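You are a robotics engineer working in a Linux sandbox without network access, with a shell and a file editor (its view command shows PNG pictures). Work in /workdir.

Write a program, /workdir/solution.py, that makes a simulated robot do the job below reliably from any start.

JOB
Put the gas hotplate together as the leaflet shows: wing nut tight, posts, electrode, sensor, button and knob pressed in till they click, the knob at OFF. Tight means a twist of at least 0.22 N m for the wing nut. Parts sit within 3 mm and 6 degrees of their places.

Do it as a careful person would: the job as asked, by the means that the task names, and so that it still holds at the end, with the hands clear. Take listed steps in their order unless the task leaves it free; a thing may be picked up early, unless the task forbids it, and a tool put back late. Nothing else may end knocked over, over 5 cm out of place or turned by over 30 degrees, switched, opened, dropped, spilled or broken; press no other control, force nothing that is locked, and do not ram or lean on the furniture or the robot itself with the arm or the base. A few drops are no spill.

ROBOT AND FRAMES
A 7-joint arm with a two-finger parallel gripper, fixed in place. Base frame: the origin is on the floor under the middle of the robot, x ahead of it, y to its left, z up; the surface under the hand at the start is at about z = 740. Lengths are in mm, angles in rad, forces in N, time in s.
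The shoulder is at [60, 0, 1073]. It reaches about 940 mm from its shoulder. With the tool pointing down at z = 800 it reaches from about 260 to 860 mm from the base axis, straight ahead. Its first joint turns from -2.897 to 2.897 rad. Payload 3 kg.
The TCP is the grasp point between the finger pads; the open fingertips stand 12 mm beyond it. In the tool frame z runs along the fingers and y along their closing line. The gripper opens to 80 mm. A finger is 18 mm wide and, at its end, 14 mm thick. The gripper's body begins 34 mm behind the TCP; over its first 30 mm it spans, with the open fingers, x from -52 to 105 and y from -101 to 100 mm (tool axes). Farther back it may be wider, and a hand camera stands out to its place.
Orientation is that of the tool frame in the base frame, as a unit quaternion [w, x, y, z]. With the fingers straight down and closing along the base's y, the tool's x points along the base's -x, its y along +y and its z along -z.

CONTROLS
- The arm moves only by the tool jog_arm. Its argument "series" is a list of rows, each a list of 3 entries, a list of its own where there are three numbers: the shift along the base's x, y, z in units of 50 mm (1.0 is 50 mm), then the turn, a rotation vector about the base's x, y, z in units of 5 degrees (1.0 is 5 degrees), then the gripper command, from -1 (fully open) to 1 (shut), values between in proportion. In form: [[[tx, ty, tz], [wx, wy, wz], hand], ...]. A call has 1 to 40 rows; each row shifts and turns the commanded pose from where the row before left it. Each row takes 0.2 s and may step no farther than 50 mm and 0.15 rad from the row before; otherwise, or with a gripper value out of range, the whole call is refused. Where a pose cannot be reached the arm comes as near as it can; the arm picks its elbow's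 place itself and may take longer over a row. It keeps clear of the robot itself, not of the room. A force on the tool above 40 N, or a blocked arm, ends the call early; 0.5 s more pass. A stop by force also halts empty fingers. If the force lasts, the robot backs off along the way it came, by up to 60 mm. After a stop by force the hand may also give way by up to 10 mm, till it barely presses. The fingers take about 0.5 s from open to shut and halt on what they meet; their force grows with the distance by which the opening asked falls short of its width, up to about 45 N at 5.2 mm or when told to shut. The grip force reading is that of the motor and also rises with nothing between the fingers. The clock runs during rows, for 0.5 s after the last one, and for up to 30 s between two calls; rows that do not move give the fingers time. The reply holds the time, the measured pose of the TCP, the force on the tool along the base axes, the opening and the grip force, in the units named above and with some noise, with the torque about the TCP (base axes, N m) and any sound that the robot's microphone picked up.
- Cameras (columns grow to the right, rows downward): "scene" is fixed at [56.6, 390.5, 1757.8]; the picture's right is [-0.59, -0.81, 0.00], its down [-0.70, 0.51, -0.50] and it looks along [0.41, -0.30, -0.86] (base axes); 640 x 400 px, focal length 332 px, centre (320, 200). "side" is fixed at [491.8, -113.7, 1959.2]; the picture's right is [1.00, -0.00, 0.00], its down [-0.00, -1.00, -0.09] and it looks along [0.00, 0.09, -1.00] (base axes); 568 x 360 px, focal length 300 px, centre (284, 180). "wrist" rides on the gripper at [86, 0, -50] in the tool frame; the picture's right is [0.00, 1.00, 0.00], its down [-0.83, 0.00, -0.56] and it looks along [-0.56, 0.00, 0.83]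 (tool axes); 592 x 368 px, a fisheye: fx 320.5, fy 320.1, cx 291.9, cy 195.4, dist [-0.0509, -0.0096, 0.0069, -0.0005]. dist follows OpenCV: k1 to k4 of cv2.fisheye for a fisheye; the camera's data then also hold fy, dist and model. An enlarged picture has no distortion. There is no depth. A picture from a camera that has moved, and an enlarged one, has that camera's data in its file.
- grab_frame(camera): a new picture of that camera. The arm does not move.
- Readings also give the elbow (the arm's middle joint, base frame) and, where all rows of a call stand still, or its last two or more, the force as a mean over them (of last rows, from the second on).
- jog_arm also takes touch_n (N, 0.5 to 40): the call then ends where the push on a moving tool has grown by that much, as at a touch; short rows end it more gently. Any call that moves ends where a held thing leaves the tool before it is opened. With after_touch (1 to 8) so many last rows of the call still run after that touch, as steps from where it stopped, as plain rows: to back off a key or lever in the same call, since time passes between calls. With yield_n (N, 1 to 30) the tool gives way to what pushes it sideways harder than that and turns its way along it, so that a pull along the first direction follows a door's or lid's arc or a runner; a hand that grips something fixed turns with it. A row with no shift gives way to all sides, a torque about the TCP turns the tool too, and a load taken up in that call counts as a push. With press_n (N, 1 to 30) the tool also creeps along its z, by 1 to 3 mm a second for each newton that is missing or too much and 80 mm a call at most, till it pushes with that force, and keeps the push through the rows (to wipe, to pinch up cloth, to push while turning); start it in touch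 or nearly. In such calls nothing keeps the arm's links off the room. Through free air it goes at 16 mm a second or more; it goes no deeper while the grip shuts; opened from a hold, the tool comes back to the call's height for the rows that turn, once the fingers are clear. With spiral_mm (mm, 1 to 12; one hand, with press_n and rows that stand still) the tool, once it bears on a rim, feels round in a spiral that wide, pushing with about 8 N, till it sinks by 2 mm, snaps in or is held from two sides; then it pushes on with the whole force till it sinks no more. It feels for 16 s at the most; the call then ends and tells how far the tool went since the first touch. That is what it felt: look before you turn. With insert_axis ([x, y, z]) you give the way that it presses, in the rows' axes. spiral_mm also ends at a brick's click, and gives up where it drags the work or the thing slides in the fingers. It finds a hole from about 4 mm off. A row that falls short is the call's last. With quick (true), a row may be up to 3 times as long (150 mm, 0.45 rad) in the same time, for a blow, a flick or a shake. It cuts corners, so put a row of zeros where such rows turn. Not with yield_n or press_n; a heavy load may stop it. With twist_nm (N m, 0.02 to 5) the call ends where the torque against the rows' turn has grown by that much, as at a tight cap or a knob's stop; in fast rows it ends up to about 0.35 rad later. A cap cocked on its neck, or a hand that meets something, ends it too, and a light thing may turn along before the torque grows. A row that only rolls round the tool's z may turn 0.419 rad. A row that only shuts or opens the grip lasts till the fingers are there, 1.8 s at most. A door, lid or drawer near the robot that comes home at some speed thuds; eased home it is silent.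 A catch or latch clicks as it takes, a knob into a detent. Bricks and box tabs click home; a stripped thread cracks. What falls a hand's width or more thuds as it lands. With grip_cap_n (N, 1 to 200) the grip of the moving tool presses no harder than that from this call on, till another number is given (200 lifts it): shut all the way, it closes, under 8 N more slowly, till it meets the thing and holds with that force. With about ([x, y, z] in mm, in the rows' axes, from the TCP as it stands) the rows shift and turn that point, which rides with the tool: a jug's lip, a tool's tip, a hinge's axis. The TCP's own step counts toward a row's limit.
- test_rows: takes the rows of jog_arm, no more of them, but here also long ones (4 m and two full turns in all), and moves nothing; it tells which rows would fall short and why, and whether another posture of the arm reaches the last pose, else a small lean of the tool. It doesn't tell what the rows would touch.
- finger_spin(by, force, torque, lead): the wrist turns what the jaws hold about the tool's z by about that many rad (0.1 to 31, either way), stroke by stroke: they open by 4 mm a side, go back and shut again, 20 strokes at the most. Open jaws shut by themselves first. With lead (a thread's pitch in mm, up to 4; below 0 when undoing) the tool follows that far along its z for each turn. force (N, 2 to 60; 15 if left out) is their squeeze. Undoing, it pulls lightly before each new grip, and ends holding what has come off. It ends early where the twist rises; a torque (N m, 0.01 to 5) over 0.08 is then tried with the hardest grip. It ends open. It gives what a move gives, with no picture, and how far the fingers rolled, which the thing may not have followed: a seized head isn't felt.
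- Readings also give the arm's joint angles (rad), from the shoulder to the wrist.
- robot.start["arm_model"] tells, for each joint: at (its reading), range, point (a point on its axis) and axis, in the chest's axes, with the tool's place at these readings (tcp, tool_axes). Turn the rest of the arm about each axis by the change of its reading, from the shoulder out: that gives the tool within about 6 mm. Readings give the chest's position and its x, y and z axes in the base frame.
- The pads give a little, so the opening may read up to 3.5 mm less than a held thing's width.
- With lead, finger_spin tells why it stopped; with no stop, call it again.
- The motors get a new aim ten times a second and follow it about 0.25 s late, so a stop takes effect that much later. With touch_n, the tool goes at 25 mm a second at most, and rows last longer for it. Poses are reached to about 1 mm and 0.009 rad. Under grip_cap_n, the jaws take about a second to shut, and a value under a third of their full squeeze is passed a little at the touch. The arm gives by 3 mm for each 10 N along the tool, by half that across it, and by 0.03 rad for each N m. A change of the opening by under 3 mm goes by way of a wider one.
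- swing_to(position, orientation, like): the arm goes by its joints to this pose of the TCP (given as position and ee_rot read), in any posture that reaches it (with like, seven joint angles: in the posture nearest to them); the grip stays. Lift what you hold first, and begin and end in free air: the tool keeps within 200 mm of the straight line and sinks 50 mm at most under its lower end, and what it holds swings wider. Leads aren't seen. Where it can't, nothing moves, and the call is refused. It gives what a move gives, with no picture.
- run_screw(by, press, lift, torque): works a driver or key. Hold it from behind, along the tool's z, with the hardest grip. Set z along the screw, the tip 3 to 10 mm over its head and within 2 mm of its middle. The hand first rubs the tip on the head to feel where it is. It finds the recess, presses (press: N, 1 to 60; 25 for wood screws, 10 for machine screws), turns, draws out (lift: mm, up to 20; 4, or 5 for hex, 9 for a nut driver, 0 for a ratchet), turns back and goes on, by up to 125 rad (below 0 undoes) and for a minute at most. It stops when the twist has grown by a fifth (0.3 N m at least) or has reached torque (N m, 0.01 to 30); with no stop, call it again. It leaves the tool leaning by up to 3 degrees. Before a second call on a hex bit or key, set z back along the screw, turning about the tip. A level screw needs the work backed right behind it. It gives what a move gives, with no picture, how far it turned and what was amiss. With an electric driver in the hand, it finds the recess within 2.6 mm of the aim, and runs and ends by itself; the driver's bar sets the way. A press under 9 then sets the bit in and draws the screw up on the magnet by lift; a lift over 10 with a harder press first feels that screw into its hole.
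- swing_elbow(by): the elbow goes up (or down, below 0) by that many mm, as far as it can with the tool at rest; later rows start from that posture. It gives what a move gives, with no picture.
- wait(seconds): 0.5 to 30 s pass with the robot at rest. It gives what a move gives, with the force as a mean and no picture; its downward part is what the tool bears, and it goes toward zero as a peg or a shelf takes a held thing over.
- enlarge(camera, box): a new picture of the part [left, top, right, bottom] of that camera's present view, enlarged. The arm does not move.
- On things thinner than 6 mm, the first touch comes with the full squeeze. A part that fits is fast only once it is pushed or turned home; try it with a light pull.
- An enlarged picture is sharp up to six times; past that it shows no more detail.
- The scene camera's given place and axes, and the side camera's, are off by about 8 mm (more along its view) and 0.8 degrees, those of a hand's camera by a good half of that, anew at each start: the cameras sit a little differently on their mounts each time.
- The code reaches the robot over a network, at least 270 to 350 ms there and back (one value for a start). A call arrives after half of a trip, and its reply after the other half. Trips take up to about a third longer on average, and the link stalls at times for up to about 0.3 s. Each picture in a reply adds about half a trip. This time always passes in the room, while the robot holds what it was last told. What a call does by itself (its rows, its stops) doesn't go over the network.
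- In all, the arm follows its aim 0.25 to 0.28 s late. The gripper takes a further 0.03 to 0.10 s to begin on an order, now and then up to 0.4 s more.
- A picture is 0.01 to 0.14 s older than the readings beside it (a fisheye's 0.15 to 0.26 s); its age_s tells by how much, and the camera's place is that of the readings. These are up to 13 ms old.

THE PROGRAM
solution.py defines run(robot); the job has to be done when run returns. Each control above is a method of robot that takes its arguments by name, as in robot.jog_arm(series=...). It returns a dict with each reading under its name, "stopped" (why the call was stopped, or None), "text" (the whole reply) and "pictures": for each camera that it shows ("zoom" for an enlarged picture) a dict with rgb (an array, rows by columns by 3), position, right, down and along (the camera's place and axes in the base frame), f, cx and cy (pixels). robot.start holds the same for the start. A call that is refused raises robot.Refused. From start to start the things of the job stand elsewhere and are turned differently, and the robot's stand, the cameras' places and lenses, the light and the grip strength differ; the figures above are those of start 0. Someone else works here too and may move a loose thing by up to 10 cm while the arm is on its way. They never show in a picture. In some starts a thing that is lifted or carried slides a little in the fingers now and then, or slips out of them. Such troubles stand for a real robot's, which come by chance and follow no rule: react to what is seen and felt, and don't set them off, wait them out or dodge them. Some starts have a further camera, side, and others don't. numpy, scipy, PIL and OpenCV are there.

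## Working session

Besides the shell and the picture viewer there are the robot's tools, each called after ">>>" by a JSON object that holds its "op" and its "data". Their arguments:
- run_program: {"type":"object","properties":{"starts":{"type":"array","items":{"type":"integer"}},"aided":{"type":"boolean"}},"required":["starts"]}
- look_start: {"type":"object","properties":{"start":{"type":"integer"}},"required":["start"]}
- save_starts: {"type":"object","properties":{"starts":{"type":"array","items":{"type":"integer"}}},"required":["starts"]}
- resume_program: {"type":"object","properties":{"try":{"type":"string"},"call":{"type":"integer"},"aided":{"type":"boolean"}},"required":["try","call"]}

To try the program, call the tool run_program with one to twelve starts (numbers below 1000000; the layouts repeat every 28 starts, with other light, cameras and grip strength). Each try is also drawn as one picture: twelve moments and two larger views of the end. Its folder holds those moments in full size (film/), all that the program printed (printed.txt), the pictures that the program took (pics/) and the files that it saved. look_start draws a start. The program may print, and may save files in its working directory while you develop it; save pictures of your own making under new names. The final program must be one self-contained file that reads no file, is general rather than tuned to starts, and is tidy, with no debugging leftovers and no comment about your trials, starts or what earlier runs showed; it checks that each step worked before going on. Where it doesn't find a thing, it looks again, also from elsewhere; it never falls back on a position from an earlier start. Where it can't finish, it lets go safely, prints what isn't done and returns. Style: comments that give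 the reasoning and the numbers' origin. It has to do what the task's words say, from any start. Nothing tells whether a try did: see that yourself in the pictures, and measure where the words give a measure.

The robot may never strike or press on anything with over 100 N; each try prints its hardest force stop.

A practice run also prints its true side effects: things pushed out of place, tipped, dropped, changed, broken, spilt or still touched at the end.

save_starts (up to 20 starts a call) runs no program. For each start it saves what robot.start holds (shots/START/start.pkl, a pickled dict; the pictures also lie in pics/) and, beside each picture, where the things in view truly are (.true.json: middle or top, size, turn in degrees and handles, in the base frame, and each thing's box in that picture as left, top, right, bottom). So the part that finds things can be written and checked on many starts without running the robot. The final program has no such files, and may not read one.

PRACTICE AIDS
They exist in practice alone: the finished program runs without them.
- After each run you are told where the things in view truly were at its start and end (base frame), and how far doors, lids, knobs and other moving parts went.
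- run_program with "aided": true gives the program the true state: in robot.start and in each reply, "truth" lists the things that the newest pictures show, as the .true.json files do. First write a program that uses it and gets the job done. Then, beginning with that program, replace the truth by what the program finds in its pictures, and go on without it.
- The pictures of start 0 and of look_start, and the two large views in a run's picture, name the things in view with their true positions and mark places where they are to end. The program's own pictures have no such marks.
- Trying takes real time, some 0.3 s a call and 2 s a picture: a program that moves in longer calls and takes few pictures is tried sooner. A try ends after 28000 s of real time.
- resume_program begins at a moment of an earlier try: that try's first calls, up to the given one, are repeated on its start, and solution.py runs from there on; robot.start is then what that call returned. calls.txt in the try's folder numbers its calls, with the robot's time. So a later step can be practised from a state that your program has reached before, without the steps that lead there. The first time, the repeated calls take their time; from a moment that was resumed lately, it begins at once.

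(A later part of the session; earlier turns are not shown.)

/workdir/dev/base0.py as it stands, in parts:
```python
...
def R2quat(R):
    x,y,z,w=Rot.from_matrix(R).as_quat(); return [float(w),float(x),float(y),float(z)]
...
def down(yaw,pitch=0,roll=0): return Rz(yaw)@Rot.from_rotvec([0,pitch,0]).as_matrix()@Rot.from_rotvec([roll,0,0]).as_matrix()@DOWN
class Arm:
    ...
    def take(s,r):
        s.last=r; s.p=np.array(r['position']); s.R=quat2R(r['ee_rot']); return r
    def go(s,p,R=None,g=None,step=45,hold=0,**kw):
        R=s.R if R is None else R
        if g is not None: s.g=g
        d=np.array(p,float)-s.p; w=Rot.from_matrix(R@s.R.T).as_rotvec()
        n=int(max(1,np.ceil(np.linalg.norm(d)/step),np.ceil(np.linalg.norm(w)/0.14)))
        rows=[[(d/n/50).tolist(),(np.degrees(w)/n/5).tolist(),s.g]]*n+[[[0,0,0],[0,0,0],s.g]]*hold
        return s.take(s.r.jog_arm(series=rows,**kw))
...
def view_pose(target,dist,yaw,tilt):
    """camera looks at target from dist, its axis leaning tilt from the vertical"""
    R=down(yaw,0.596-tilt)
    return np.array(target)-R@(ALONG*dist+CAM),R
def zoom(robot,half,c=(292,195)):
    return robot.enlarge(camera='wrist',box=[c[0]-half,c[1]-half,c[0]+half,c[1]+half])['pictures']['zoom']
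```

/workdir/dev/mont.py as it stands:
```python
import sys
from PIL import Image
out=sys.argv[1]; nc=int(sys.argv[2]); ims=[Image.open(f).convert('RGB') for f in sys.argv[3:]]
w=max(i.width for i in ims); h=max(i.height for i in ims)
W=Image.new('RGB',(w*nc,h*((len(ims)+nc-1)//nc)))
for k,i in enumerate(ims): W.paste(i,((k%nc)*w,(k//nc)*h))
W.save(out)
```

View /tmp/a.png

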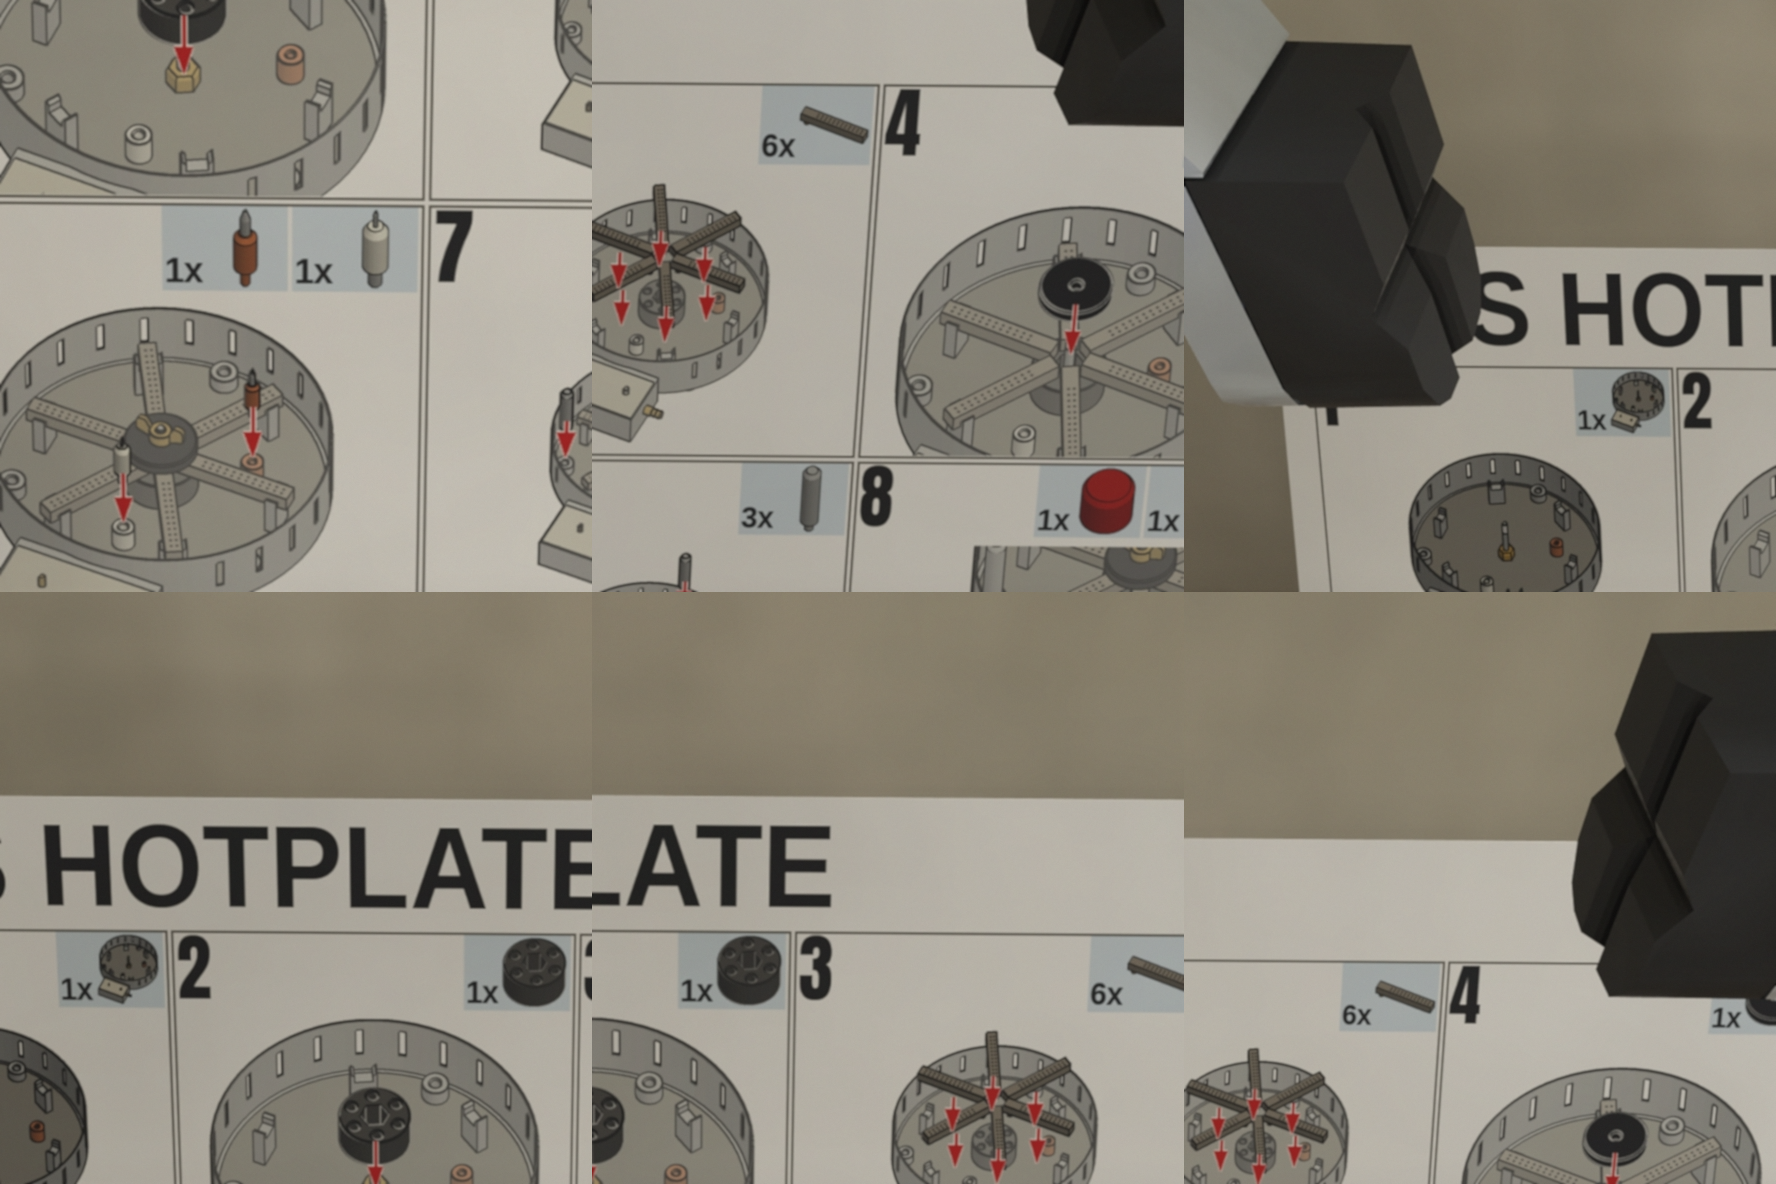

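View /tmp/b.png

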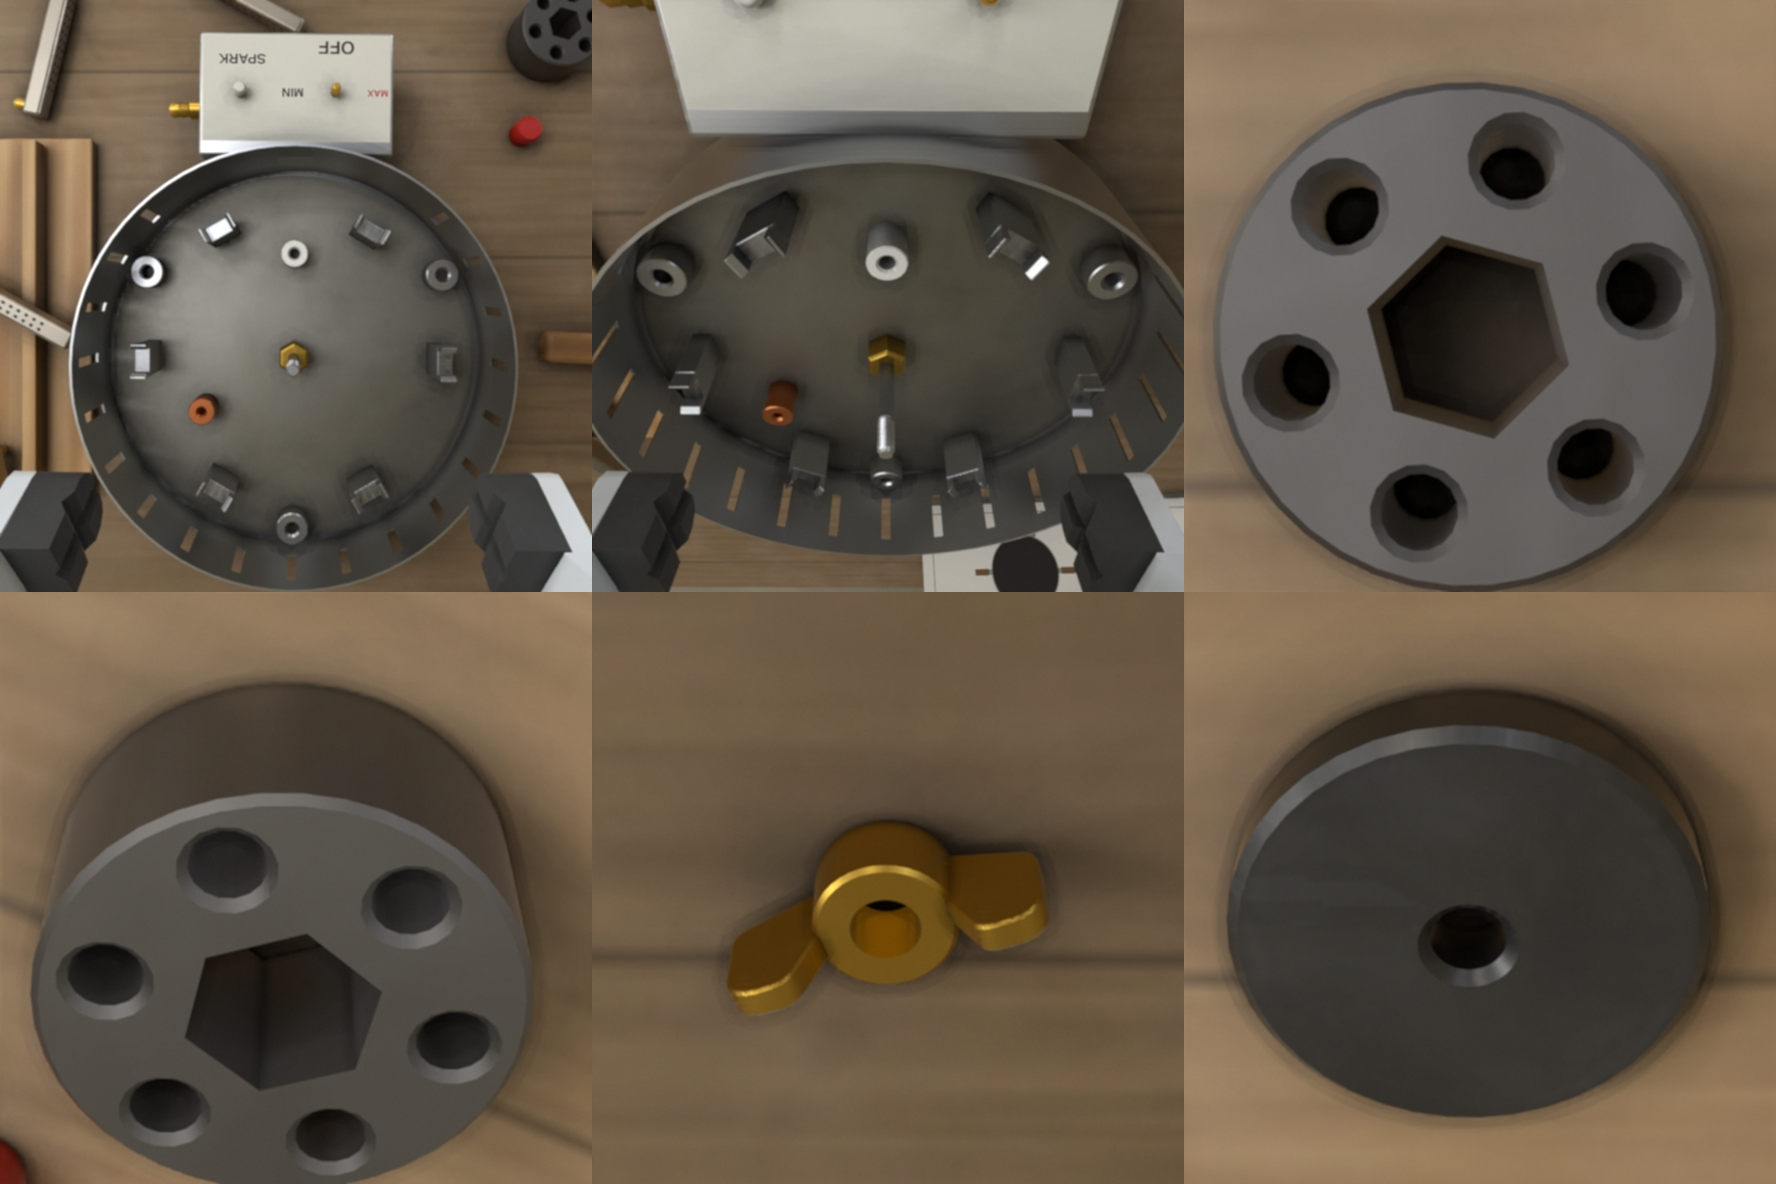

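View /tmp/c.png

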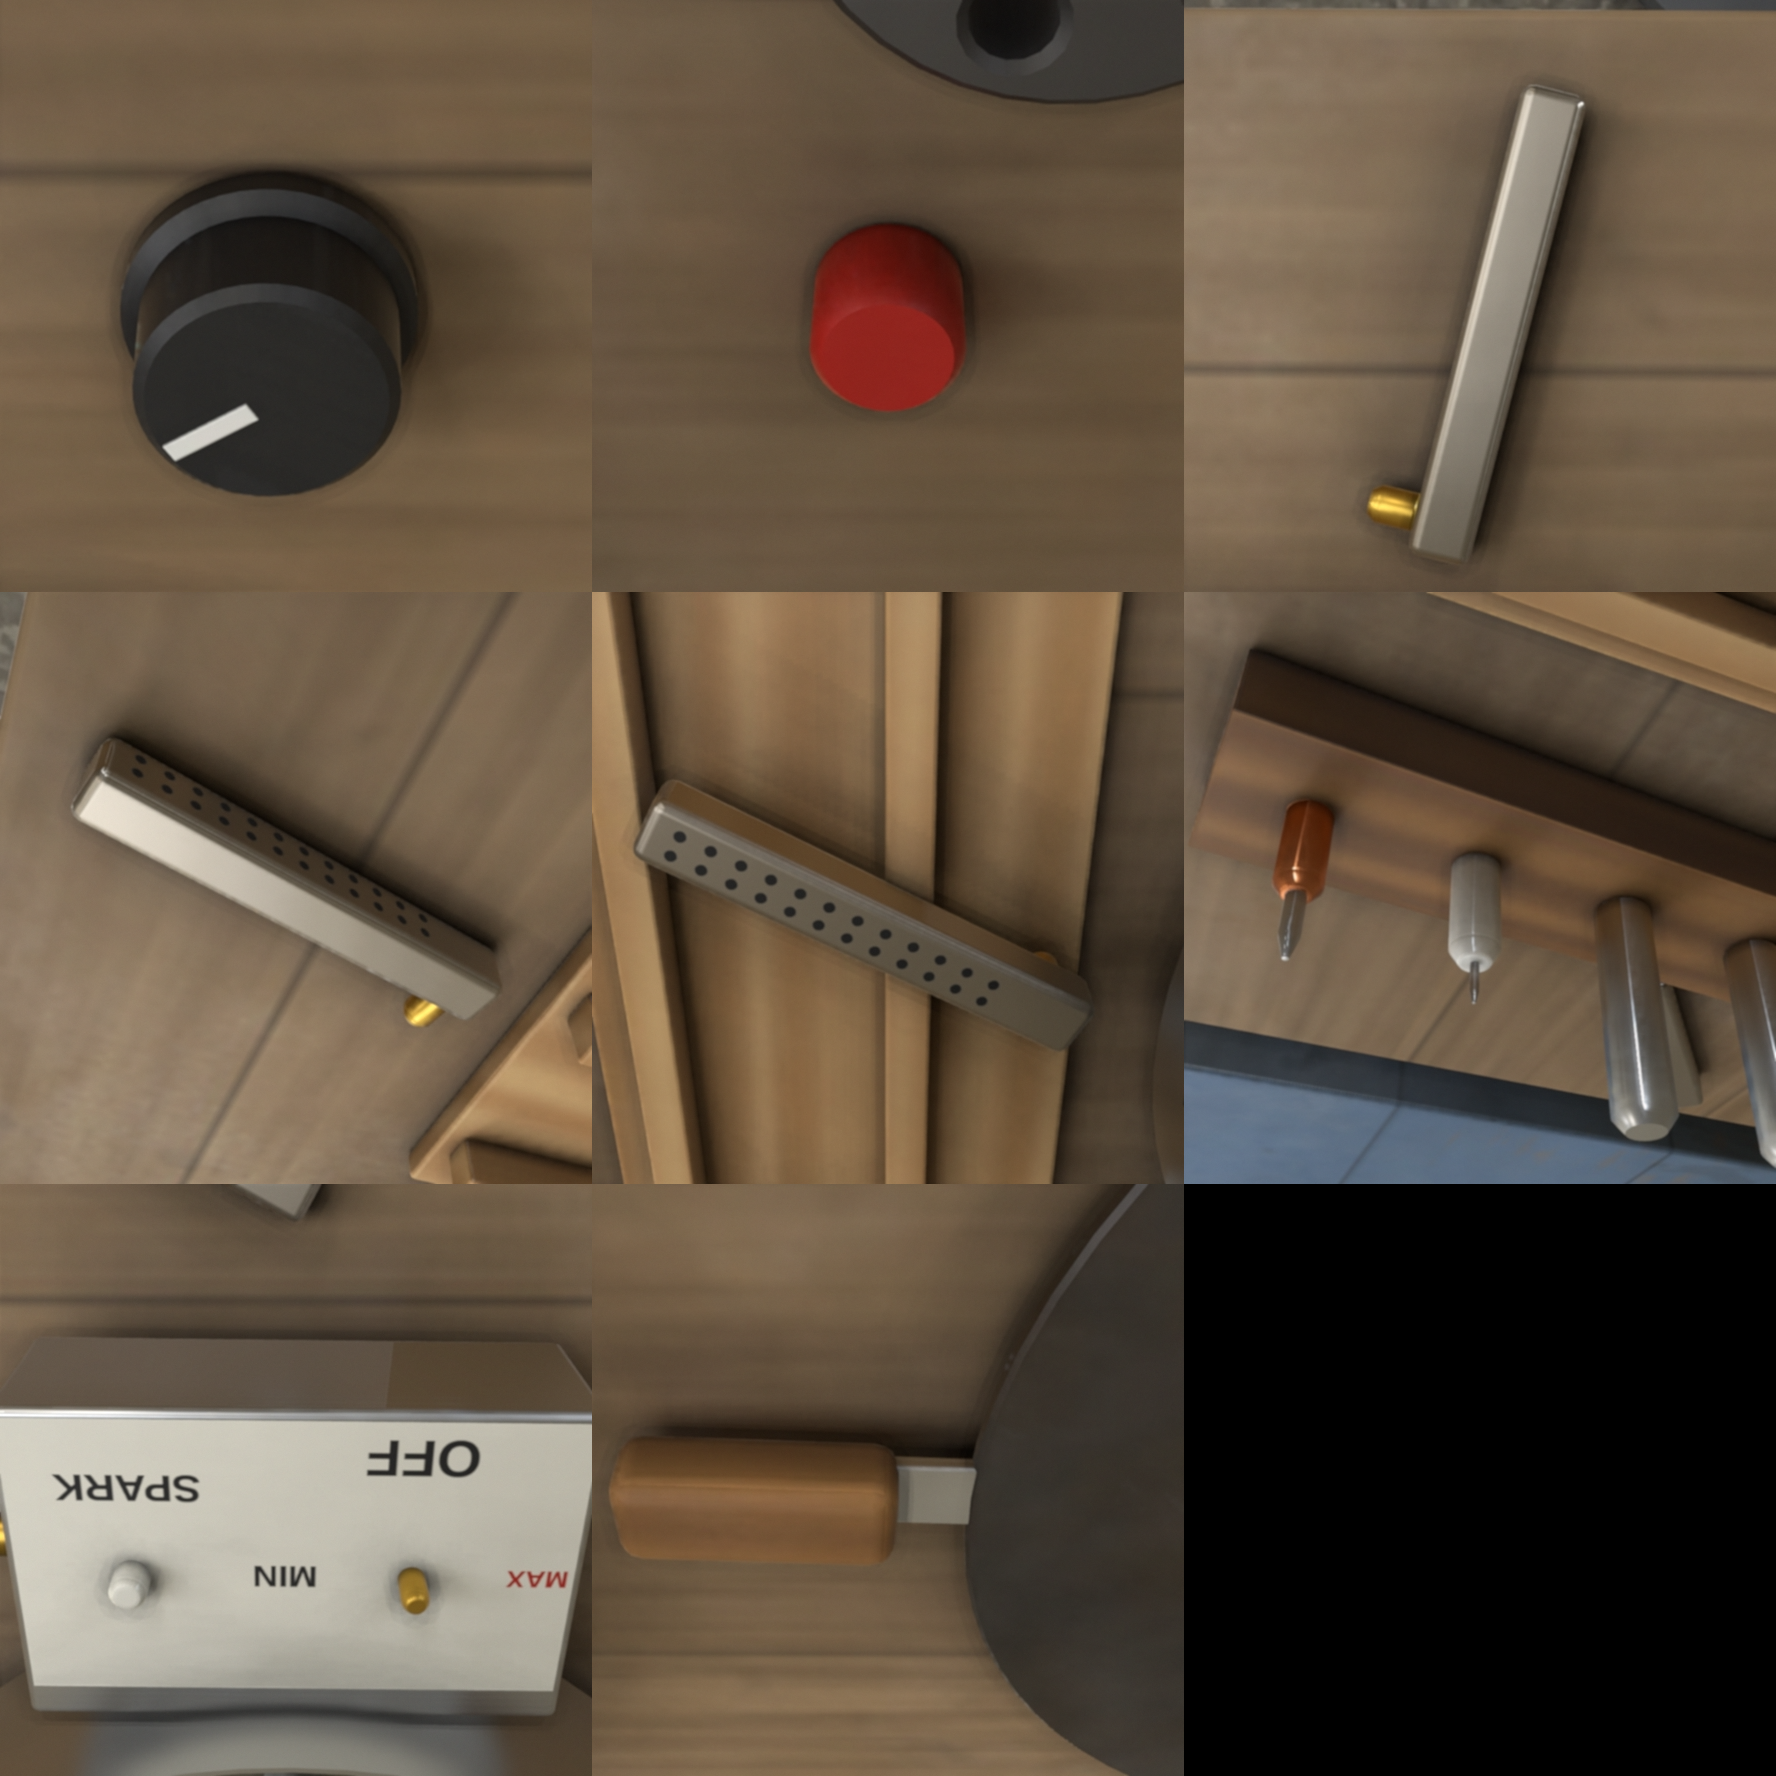

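```bash
cd /workdir; cat dev/base0.py > solution.py; cat >> solution.py <<'EOF'
np.set_printoptions(precision=2,suppress=True,linewidth=200)
def run(robot):
    a=Arm(robot)
    def err(P,R): return np.round(a.p-P,2), np.round(np.degrees(Rot.from_matrix(a.R@R.T).as_rotvec()),2)
    Z=[[0,0,0],[0,0,0],-1]
    for P,R in [([500,-100,950],down(0)),([600,100,900],down(0.8,0.4))]:
        P=np.array(P,float)
        t=time.time(); r=a.go(P,R); print('go',err(P,R),r['time_s'],time.time()-t)
        for i in range(3):
            r=a.take(robot.jog_arm(series=[Z])); print(' zero',err(P,R),r['time_s'])
        r=a.take(robot.wait(seconds=1)); print(' wait',err(P,R),r['time_s'])
        for i in range(4):
            r=a.go(P,R); print(' corr',err(P,R),r['time_s'])
        for i in range(4):
            r=a.take(robot.jog_arm(series=[[[0.3/50,0,0],[0,0,0],-1]])); print(' step .3',err(P,R),r['time_s'])
    print(robot.test_rows(series=[[[0,0,0],[0,0,60],-1]])['text'])
    print(robot.test_rows(series=[[[0,0,0],[0,0,6],-1]]))
    t=time.time(); r=a.take(robot.swing_to(position=[450,-230,1000],orientation=R2quat(down(0)))); print(r['text'],time.time()-t, err([450,-230,1000],down(0)))
    # gripper outline: the crepe plate's flat top serves as a gauge
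    a.g=1
    a.go([560,279,950],down(0))
    for yaw,pitch,roll in [(0,0,0),(0,15,0),(0,30,0),(0,40,0),(0,45,0),(0,50,0),(0,60,0),(0,70,0),(0,-15,0),(0,-20,0),(0,-30,0),(0,-45,0),(0,0,20),(0,0,30),(0,0,-30)]:
        R=down(yaw,np.radians(pitch),np.radians(roll))
        x=560 if pitch>=0 else 660
        a.go([x,279,900],R); a.go([x,279,830 if pitch<-25 else 800],R)
        r=a.go([x,279,740],R,step=10,touch_n=3)
        print(pitch,roll,r['position'],r['wrist_force'],r['wrist_torque'],r['stopped'],r['joint angles'],r['width'])
        a.go([x,279,900],R)
EOF
```

```text
(no output)
```

>>> {"op": "run_program", "data": {"starts": [0]}}

```text
start 0: the program ran to its end; ended at 155 s after 90 calls; force stops 0; side effects: none; picture: runs/006_start0/film.png
truly, at the start (base frame, mm): gas hotplate drum middle [583.0, -110.0, 784.0], turned -91.0 degrees; burner hub middle [386.0, 81.0, 754.0], turned -75.0 degrees; burner arm middle [395.0, -299.0, 747.0], turned 166.0 degrees; burner arm middle [626.0, -528.0, 747.0], turned 130.0 degrees; burner arm middle [798.0, -392.0, 747.0], turned -167.0 degrees; burner arm middle [352.0, -146.0, 747.0], turned 62.0 degrees; burner arm middle [587.0, -309.0, 762.0], turned -119.0 degrees; burner arm middle [736.0, -325.0, 751.0], turned 5.0 degrees; burner cover middle [393.0, 428.0, 745.0], turned -42.0 degrees; crepe plate middle [624.0, 279.0, 752.0], turned -93.0 degrees; wing nut middle [394.0, 238.0, 749.0], turned -71.0 degrees; plate post middle [565.0, -444.0, 788.0], turned -94.0 degrees; plate post middle [609.0, -448.0, 788.0], turned -94.0 degrees; plate post middle [654.0, -451.0, 788.0], turned -94.0 degrees; spark electrode middle [520.0, -441.0, 776.0], turned -94.0 degrees; flame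 sensor middle [475.0, -438.0, 776.0], turned -94.0 degrees
truly, at the end (base frame, mm): gas hotplate drum middle [583.0, -110.0, 784.0], turned -91.0 degrees; burner hub middle [386.0, 81.0, 754.0], turned -75.0 degrees; burner arm middle [395.0, -299.0, 747.0], turned 166.0 degrees; burner arm middle [626.0, -528.0, 747.0], turned 130.0 degrees; burner arm middle [798.0, -392.0, 747.0], turned -167.0 degrees; burner arm middle [352.0, -146.0, 747.0], turned 62.0 degrees; burner arm middle [587.0, -309.0, 762.0], turned -119.0 degrees; burner arm middle [736.0, -325.0, 751.0], turned 5.0 degrees; burner cover middle [393.0, 428.0, 745.0], turned -42.0 degrees; crepe plate middle [625.0, 280.0, 752.0], turned -93.0 degrees; wing nut middle [394.0, 238.0, 749.0], turned -71.0 degrees; plate post middle [565.0, -444.0, 788.0], turned -94.0 degrees; plate post middle [609.0, -448.0, 788.0], turned -94.0 degrees; plate post middle [654.0, -451.0, 788.0], turned -94.0 degrees; spark electrode middle [520.0, -441.0, 776.0], turned -94.0 degrees; flame sensor middle [475.0, -438.0, 776.0], turned -94.0 degrees
, 1.0] [0.03, 0.01, -0.02] stopped in row 5: the force on the tool changed by as much as was asked; the commanded pose now lies on the row's line, as far along as the tool got [0.297, 1.049, 0.143, 1.264, 0.195, 1.649, 0.354] 0.1
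60 0 [559.6, 279.0, 775.4] [-0.5, 0.2, 1.7] [0.01, -0.04, -0.02] stopped in row 4: the force on the tool changed by as much as was asked; the commanded pose now lies on the row's line, as far along as the tool got [0.283, 1.211, 0.162, 0.995, 0.225, 1.918, 0.387] 0.1
70 0 [557.6, 279.7, 799.6] [0.8, 0.5, 0.2] [0.01, 0.0, -0.02] None [0.286, 1.522, 0.239, 0.435, 0.257, 2.327, 0.503] 0.1
-15 0 [660.0, 278.7, 767.4] [0.1, 0.0, 1.3] [0.0, 0.0, -0.01] stopped in row 5: the force on the tool changed by as much as was asked; the commanded pose now lies on the row's line, as far along as the tool got [0.494, 0.749, -0.068, 1.899, -0.258, 0.271, 0.693] 0.1
-20 0 [659.2, 278.8, 767.7] [-1.1, -0.6, -0.1] [-0.01, 0.0, 0.01] stopped in row 5: the force on the tool changed by as much as was asked; the commanded pose now lies on the row's line, as far along as the tool got [0.569, 0.75, -0.152, 1.939, -0.333, 0.159, 0.796] 0.1
-30 0 [660.7, 279.5, 767.9] [-0.7, 0.7, 1.4] [0.01, 0.0, 0.02] stopped in row 8: the force on the tool changed by as much as was asked; the commanded pose now lies on the row's line, as far along as the tool got [0.812, 0.817, -0.433, 1.983, -0.499, -0.072, 1.086] 0.1
-45 0 [661.0, 278.5, 786.2] [0.1, 0.2, -0.4] [0.03, 0.01, 0.0] stopped in row 6: the force on the tool changed by as much as was asked; the commanded pose now lies on the row's line, as far along as the tool got [1.264, 1.091, -0.927, 2.046, -0.496, -0.379, 1.461] 0.1
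0 20 [560.8, 279.6, 769.1] [-0.5, -0.4, 1.0] [0.0, 0.02, 0.04] stopped in row 5: the force on the tool changed by as much as was asked; the commanded pose now lies on the row's line, as far along as the tool got [-0.068, 0.675, 0.511, 2.189, 0.087, 0.232, 0.241] 0.1
0 30 [560.6, 279.7, 770.2] [-0.4, -0.6, 1.7] [-0.03, -0.02, 0.01] stopped in row 5: the force on the tool changed by as much as was asked; the commanded pose now lies on the row's line, as far along as the tool got [-0.241, 0.747, 0.677, 2.204, 0.349, 0.178, -0.079] 0.1
0 -30 [558.8, 279.8, 770.2] [-1.3, 0.6, 1.1] [-0.02, 0.0, -0.03] stopped in row 5: the force on the tool changed by as much as was asked; the commanded pose now lies on the row's line, as far along as the tool got [0.415, 0.731, 0.223, 1.819, -0.674, 1.051, 1.08] 0.1
```

```bash
cd /workdir; cut -c1-260 runs/006_start0/printed.txt | sed 's/the force on the tool changed.*got//'
```

```text
go (array([ 1.1, -1.3,  0.1]), array([0., 0., 0.])) 2.9 1.3016390800476074
 zero (array([ 0.7,  0.6, -1.1]), array([0., 0., 0.])) 4.8
 zero (array([ 1.2,  0. , -0.6]), array([0., 0., 0.])) 5.9
 zero (array([ 1.2,  0. , -0.6]), array([0., 0., 0.])) 7.0
 wait (array([ 1.2,  0. , -0.6]), array([0., 0., 0.])) 8.9
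 corr (array([-0.1, -0.3, -0.3]), array([0., 0., 0.])) 10.0
 corr (array([-1. ,  0.4,  0.8]), array([0., 0., 0.])) 11.1
 corr (array([ 0. , -0.2, -0.4]), array([0., 0., 0.])) 12.3
 corr (array([ 0. , -0.2, -0.3]), array([0., 0., 0.])) 13.4
 step .3 (array([ 1.1, -0.3,  0.7]), array([0., 0., 0.])) 14.7
 step .3 (array([ 1.5, -0.1,  0.6]), array([0., 0., 0.])) 15.8
 step .3 (array([ 1.5, -0.1,  0.6]), array([0., 0., 0.])) 17.0
 step .3 (array([ 1.5, -0.1,  0.6]), array([0., 0., 0.])) 18.1
go (array([-0.1,  0.2,  0.6]), array([0.05, 0.01, 0.01])) 20.5 1.263451337814331
 zero (array([ 0.1, -0.1,  0.8]), array([ 0.11,  0.04, -0.21])) 21.6
 zero (array([ 0.1, -0.1,  0.8]), array([ 0.11,  0.04, -0.21])) 22.7
 zero (array([ 0.1, -0.1,  0.8]), array([ 0.11,  0.04, -0.21])) 23.9
 wait (array([ 0.1, -0.1,  0.8]), array([ 0.11,  0.04, -0.21])) 25.7
 corr (array([-0.1, -0.4, -0.4]), array([0.08, 0.05, 0.27])) 26.9
 corr (array([-0.2,  1.1, -0.2]), array([-0.07, -0.28,  0.07])) 28.1
 corr (array([ 0.1, -0.8, -0.3]), array([-0.12, -0.18,  0.07])) 29.2
 corr (array([-0.5, -0.4,  0.9]), array([-0.2 ,  0.54, -0.09])) 30.4
 step .3 (array([-0.7, -0.4,  0.8]), array([-0.2 ,  0.54, -0.09])) 31.5
 step .3 (array([1. , 0. , 0.8]), array([-0.25,  0.65, -0.1 ])) 32.7
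 step .3 (array([0.9, 0.1, 0.9]), array([-0.2 ,  0.54, -0.09])) 33.8
 step .3 (array([0.9, 0.1, 0.9]), array([-0.2 ,  0.54, -0.09])) 34.9
would fall short: row 1 (row 1: joint 2, 7 at its end (1 is at the shoulder); short by 2.0 mm and 1.518 rad; another posture of the arm reaches the last pose)
{'stopped': None, 'text': 'every row is in reach', 'every row is in reach': '', 'pictures': {}}
time_s: 37.9
position: [449.7, -229.8, 999.6]
ee_rot: [0.0, 0.0, 1.0, 0.003]
wrist_force: [0.2, 0.7, -0.1]
wrist_torque: [-0.01, -0.03, -0.03]
width: 80.0
gripper_force: 0.0
joint angles: [0.007, -0.216, -0.538, 2.478, -0.14, 0.857, -0.428]
elbow: [63.2, -39.7, 1397.6]
chest position: [-0.1, 0.0, 1072.9]
chest axes: [[1.0, -0.0002, 0.0], [0.0002, 1.0, 0.0], [0.0, 0.0, 1.0]] 1.0523693561553955 (array([-0.3,  0.2, -0.4]), array([0.34, 0.  , 0.  ]))
0 0 [561.9, 279.1, 765.4] [0.0, -0.4, 0.7] [-0.03, 0.0, 0.01] stopped in row 5:  [0.461, 0.609, 0.042, 2.094, -0.056, 0.438, 0.539
15 0 [559.1, 279.8, 767.2] [-1.0, -0.5, 1.4] [-0.03, 0.02, -0.05] stopped in row 5:  [0.393, 0.67, 0.093, 1.915, 0.091, 0.792, 0.4
30 0 [560.4, 278.8, 768.2] [-0.5, -0.9, 0.5] [-0.01, 0.01, -0.01] stopped in row 5:  [0.349, 0.794, 0.11, 1.676, 0.148, 1.155, 0.3
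40 0 [560.9, 279.4, 768.1] [-0.9, -0.2, 0.6] [0.0, -0.01, 0.0] stopped in row 5:  [0.321, 0.913, 0.124, 1.477, 0.175, 1.407, 0.342
45 0 [559.0, 279.6, 767.9] [-0.2, -0.3, 1.2] [0.0, -0.02, 0.01] stopped in row 5:  [0.309, 0.976, 0.134, 1.379, 0.188, 1.525, 0.34
50 0 [559.9, 278.1, 767.7] [-0.2, -0.3, 1.0] [0.03, 0.01, -0.02] stopped in row 5:  [0.297, 1.049, 0.143, 1.264, 0.195, 1.649, 0.3
60 0 [559.6, 279.0, 775.4] [-0.5, 0.2, 1.7] [0.01, -0.04, -0.02] stopped in row 4:  [0.283, 1.211, 0.162, 0.995, 0.225, 1.918, 0.3
70 0 [557.6, 279.7, 799.6] [0.8, 0.5, 0.2] [0.01, 0.0, -0.02] None [0.286, 1.522, 0.239, 0.435, 0.257, 2.327, 0.503] 0.1
-15 0 [660.0, 278.7, 767.4] [0.1, 0.0, 1.3] [0.0, 0.0, -0.01] stopped in row 5:  [0.494, 0.749, -0.068, 1.899, -0.258, 0.271, 0.69
-20 0 [659.2, 278.8, 767.7] [-1.1, -0.6, -0.1] [-0.01, 0.0, 0.01] stopped in row 5:  [0.569, 0.75, -0.152, 1.939, -0.333, 0.159, 0
-30 0 [660.7, 279.5, 767.9] [-0.7, 0.7, 1.4] [0.01, 0.0, 0.02] stopped in row 8:  [0.812, 0.817, -0.433, 1.983, -0.499, -0.072, 1.
-45 0 [661.0, 278.5, 786.2] [0.1, 0.2, -0.4] [0.03, 0.01, 0.0] stopped in row 6:  [1.264, 1.091, -0.927, 2.046, -0.496, -0.379, 1.
0 20 [560.8, 279.6, 769.1] [-0.5, -0.4, 1.0] [0.0, 0.02, 0.04] stopped in row 5:  [-0.068, 0.675, 0.511, 2.189, 0.087, 0.232, 0.24
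0 30 [560.6, 279.7, 770.2] [-0.4, -0.6, 1.7] [-0.03, -0.02, 0.01] stopped in row 5:  [-0.241, 0.747, 0.677, 2.204, 0.349, 0.178, -
0 -30 [558.8, 279.8, 770.2] [-1.3, 0.6, 1.1] [-0.02, 0.0, -0.03] stopped in row 5:  [0.415, 0.731, 0.223, 1.819, -0.674, 1.051, 1.
```

View /workdir/runs/006_start0/film.png

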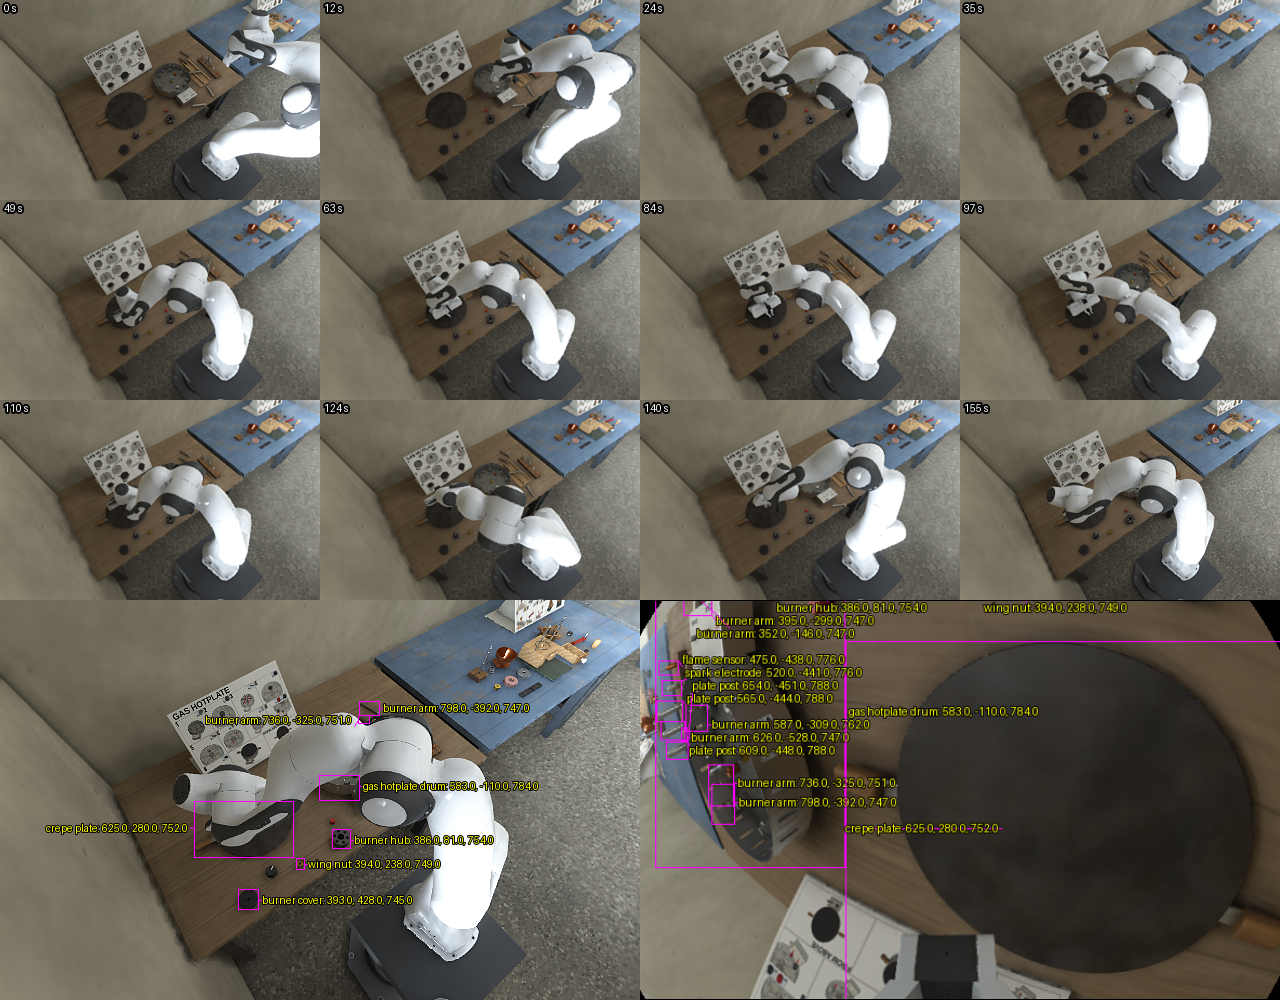

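```bash
cd /workdir; cat dev/base0.py > solution.py; cat >> solution.py <<'EOF'
np.set_printoptions(precision=2,suppress=True,linewidth=200)
def run(robot):
    a=Arm(robot)
    def look(t,d,y,ti,half):
        P,R=view_pose(t,d,y,ti)
        a.go([a.p[0],a.p[1],max(a.p[2],min(P[2],930))])
        a.go([P[0],P[1],max(P[2],930)],R)
        r=a.go(P,R,hold=2); p0=a.p
        r=a.take(robot.wait(seconds=0.5)); print(t,y,ti,a.p-P,a.p-p0,r['joint angles'])
        zoom(robot,half)
    for y in (0,1.57,-1.57):
        for ti in (0.0,0.55):
            look([560,-110,770],380,y,ti,165)
    look([560,-110,770],380,2.9,0.5,165)
    for t in ([583,-110,790],[583,-15,780],[690,-110,770],[517,-110,770],[618,-170,770],[420,-90,795]):
        for y,ti in ((0,0.15),(1.57,0.85),(0,0.9)):
            look(t,215,y,ti,55)
    a.g=1
    a.go([624,279,950],down(0))
    for yaw,pitch,roll in [(0,0,35),(0,0,45),(0,0,-45),(0,0,55),(0,-38,0),(0,-55,0)]:
        R=down(yaw,np.radians(pitch),np.radians(roll))
        y=279+np.sign(roll)*0
        x=624 if pitch>=0 else 680
        a.go([x,y,900],R); a.go([x,y,850],R)
        r=a.go([x,y,740],R,step=10,touch_n=3)
        print(pitch,roll,r['position'],r['wrist_force'],r['wrist_torque'],r['joint angles'],r['width'])
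        a.go([x,y,900],R)
EOF
```

```text
(no output)
```

>>> {"op": "run_program", "data": {"starts": [0]}}

```text
start 0: the program ran to its end; ended at 258 s after 150 calls; force stops 0; side effects: none; picture: runs/007_start0/film.png
truly, at the start (base frame, mm): gas hotplate drum middle [583.0, -110.0, 784.0], turned -91.0 degrees; burner hub middle [386.0, 81.0, 754.0], turned -75.0 degrees; burner arm middle [395.0, -299.0, 747.0], turned 166.0 degrees; burner arm middle [626.0, -528.0, 747.0], turned 130.0 degrees; burner arm middle [798.0, -392.0, 747.0], turned -167.0 degrees; burner arm middle [352.0, -146.0, 747.0], turned 62.0 degrees; burner arm middle [587.0, -309.0, 762.0], turned -119.0 degrees; burner arm middle [736.0, -325.0, 751.0], turned 5.0 degrees; burner cover middle [393.0, 428.0, 745.0], turned -42.0 degrees; crepe plate middle [624.0, 279.0, 752.0], turned -93.0 degrees; wing nut middle [394.0, 238.0, 749.0], turned -71.0 degrees; plate post middle [565.0, -444.0, 788.0], turned -94.0 degrees; plate post middle [609.0, -448.0, 788.0], turned -94.0 degrees; plate post middle [654.0, -451.0, 788.0], turned -94.0 degrees; spark electrode middle [520.0, -441.0, 776.0], turned -94.0 degrees; flame sensor middle [475.0, -438.0, 776.0], turned -94.0 degrees
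truly, at the end (base frame, mm): gas hotplate drum middle [583.0, -110.0, 784.0], turned -91.0 degrees; burner hub middle [386.0, 81.0, 754.0], turned -75.0 degrees; burner arm middle [395.0, -299.0, 747.0], turned 166.0 degrees; burner arm middle [626.0, -528.0, 747.0], turned 130.0 degrees; burner arm middle [798.0, -392.0, 747.0], turned -167.0 degrees; burner arm middle [352.0, -146.0, 747.0], turned 62.0 degrees; burner arm middle [587.0, -309.0, 762.0], turned -119.0 degrees; burner arm middle [736.0, -325.0, 751.0], turned 5.0 degrees; burner cover middle [393.0, 428.0, 745.0], turned -42.0 degrees; crepe plate middle [624.0, 279.0, 752.0], turned -93.0 degrees; wing nut middle [394.0, 238.0, 749.0], turned -71.0 degrees; plate post middle [565.0, -444.0, 788.0], turned -94.0 degrees; plate post middle [609.0, -448.0, 788.0], turned -94.0 degrees; plate post middle [654.0, -451.0, 788.0], turned -94.0 degrees; gas knob middle [425.0, 326.0, 751.0], turned 32.0 degrees; red spark button middle [455.0, 63.0, 748.0], turned -90.0 degrees
 1.229, 1.424, -2.686]
[583, -110, 790] 0 0.9 [ 0.21 -1.4   1.12] [0. 0. 0.] [-1.747, -1.14, 1.564, 2.56, 1.627, 1.101, -1.25]
[583, -15, 780] 0 0.15 [-0.98  0.3   0.31] [ 0.  -0.1  0. ] [-2.115, -1.182, 1.726, 1.761, 0.944, 1.712, -0.653]
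[583, -15, 780] 1.57 0.85 [-0.75 -1.67 -0.61] [ 0.  -0.1 -0.1] [-2.133, -0.798, 1.817, 2.168, 1.138, 1.206, -2.52]
[583, -15, 780] 0 0.9 [ 0.11 -0.1  -1.78] [0. 0. 0.] [-1.497, -0.981, 1.623, 2.601, 1.581, 0.873, -1.042]
[690, -110, 770] 0 0.15 [-0.78  1.    0.41] [0. 0. 0.] [-2.658, -1.23, 1.946, 1.141, 0.867, 1.777, -0.553]
[690, -110, 770] 1.57 0.85 [2.45 0.43 1.49] [0.  0.  0.1] [-2.693, -0.894, 2.145, 1.649, 1.026, 1.269, -2.443]
[690, -110, 770] 0 0.9 [ 0.01 -0.5  -0.68] [0. 0. 0.] [-2.098, -0.834, 1.899, 2.229, 1.41, 0.764, -1.115]
[517, -110, 770] 0 0.15 [ 2.02 -0.3   0.11] [0.  0.  0.1] [-2.185, -0.93, 1.827, 2.005, 0.709, 1.442, -0.742]
[517, -110, 770] 1.57 0.85 [ 0.55 -0.37 -1.31] [0. 0. 0.] [-2.463, -0.438, 2.028, 2.302, 0.813, 0.939, -2.58]
[517, -110, 770] 0 0.9 [-0.29 -0.2   1.32] [0.  0.1 0. ] [-1.593, -0.529, 1.518, 2.751, 1.44, 0.529, -1.332]
[618, -170, 770] 0 0.15 [ 0.22 -0.4   1.61] [ 0.1 -0.1  0. ] [-2.601, -1.007, 2.037, 1.529, 0.658, 1.55, -0.675]
[618, -170, 770] 1.57 0.85 [-1.75 -1.27 -0.21] [-0.1  0.   0. ] [-2.698, -0.815, 2.08, 1.847, 0.993, 1.23, -2.615]
[618, -170, 770] 0 0.9 [-0.39 -0.1   0.62] [0. 0. 0.] [-2.094, -0.766, 1.801, 2.396, 1.447, 0.77, -1.325]
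[420, -90, 795] 0 0.15 [ 0.52 -0.6  -0.19] [0.  0.1 0. ] [-1.826, -0.894, 1.567, 2.358, 0.7, 1.408, -0.806]
[420, -90, 795] 1.57 0.85 [-0.35  0.03 -0.61] [0.  0.1 0.1] [-1.609, -0.257, 1.162, 2.632, 0.641, 0.845, -2.532]
[420, -90, 795] 0 0.9 [ 5.01 -4.6  19.62] [ 0.   0.  -0.4] [-1.323, -1.422, 1.306, 3.033, 1.578, 1.372, -1.323]
0 35 [625.4, 277.7, 777.6] [-0.6, -0.6, 0.6] [-0.08, -0.05, 0.0] [-1.784, -1.309, 1.941, 1.909, 1.963, 1.464, -0.616] 0.2
0 45 [623.8, 278.2, 794.2] [0.5, 0.8, 0.7] [-0.01, 0.02, 0.01] [-1.845, -1.23, 1.979, 1.943, 2.025, 1.546, -0.7] 0.2
0 -45 [623.2, 279.2, 794.1] [-0.7, 0.0, 1.1] [0.07, -0.01, 0.04] [-1.702, -1.482, 1.925, 1.421, 0.62, 1.379, 0.274] 0.2
0 55 [622.7, 278.9, 810.3] [-0.9, 0.5, 0.6] [-0.04, -0.01, -0.02] [-2.128, -0.901, 2.3, 1.944, 1.848, 1.384, -0.857] 0.2
-38 0 [680.6, 278.1, 772.1] [0.0, 0.3, 1.1] [-0.01, 0.06, 0.07] [-1.689, -1.326, 2.168, 1.78, 1.82, 0.326, -0.546] 0.2
-55 0 [679.8, 279.1, 802.8] [-0.3, 0.0, 0.1] [-0.03, 0.1, 0.05] [-1.548, -1.525, 2.04, 1.761, 2.347, 0.204, -0.812] 0.2
```

```bash
cd /workdir; F=($(ls runs/007_start0/pics/*zoom.png)); echo ${#F[@]}; python3 dev/mont.py /tmp/a.png 4 ${F[@]:0:7}; python3 dev/mont.py /tmp/b.png 6 ${F[@]:7:18}; python3 -c "
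from PIL import Image
for f,s in (('/tmp/a.png',0.75),('/tmp/b.png',0.55)):
    i=Image.open(f); i.resize((int(i.width*s),int(i.height*s)),Image.LANCZOS).save(f)"; cat ${F[0]%.png}.json; head -12 runs/007_start0/printed.txt
```

```text
25
{"position": [560.8, -108.7, 1148.2], "right": [0.0016, 1.0, 0.0012], "down": [1.0, -0.0016, -0.0004], "along": [-0.0004, 0.0012, -1.0], "f": 447.6, "cx": 295.6, "cy": 296.8, "age_s": 0.182}[560, -110, 770] 0 0.0 [ 0.31  1.4  -1.46] [ 0.  -0.1  0. ] [0.265, 0.478, -0.539, 1.478, 0.079, 1.827, -0.298]
[560, -110, 770] 0 0.55 [-0.86  0.   -0.06] [0. 0. 0.] [0.326, -0.463, -0.574, 2.543, -0.288, 1.061, -0.051]
[560, -110, 770] 1.57 0.0 [ 0.17 -0.69  0.54] [0.  0.1 0. ] [0.527, -0.096, -0.463, 2.241, -0.716, 1.154, -1.138]
[560, -110, 770] 1.57 0.55 [ 0.59  0.64 -0.36] [0. 0. 0.] [0.342, 0.031, -0.756, 2.131, -0.031, 0.963, -1.963]
[560, -110, 770] -1.57 0.0 [0.07 0.09 0.44] [0. 0. 0.] [0.565, 0.199, -1.107, 1.976, 0.668, 1.475, 0.798]
[560, -110, 770] -1.57 0.55 [ 0.09  1.06 -0.46] [ 0.   0.  -0.1] [0.785, -0.147, -0.771, 2.276, -0.059, 0.972, 1.614]
[560, -110, 770] 2.9 0.5 [-19.55  29.06  -1.68] [0.  0.1 0.2] [-2.182, -1.592, 1.183, 1.922, 1.532, 1.89, 2.068]
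[583, -110, 790] 0 0.15 [-1.08  0.   -1.09] [0. 0. 0.] [-2.271, -1.342, 1.614, 1.707, 1.019, 1.796, -0.845]
[583, -110, 790] 1.57 0.85 [-1.35  0.53 -0.01] [-0.1  0.  -0.1] [-2.321, -1.007, 1.73, 2.046, 1.229, 1.424, -2.686]
[583, -110, 790] 0 0.9 [ 0.21 -1.4   1.12] [0. 0. 0.] [-1.747, -1.14, 1.564, 2.56, 1.627, 1.101, -1.25]
[583, -15, 780] 0 0.15 [-0.98  0.3   0.31] [ 0.  -0.1  0. ] [-2.115, -1.182, 1.726, 1.761, 0.944, 1.712, -0.653]
[583, -15, 780] 1.57 0.85 [-0.75 -1.67 -0.61] [ 0.  -0.1 -0.1] [-2.133, -0.798, 1.817, 2.168, 1.138, 1.206, -2.52]
```

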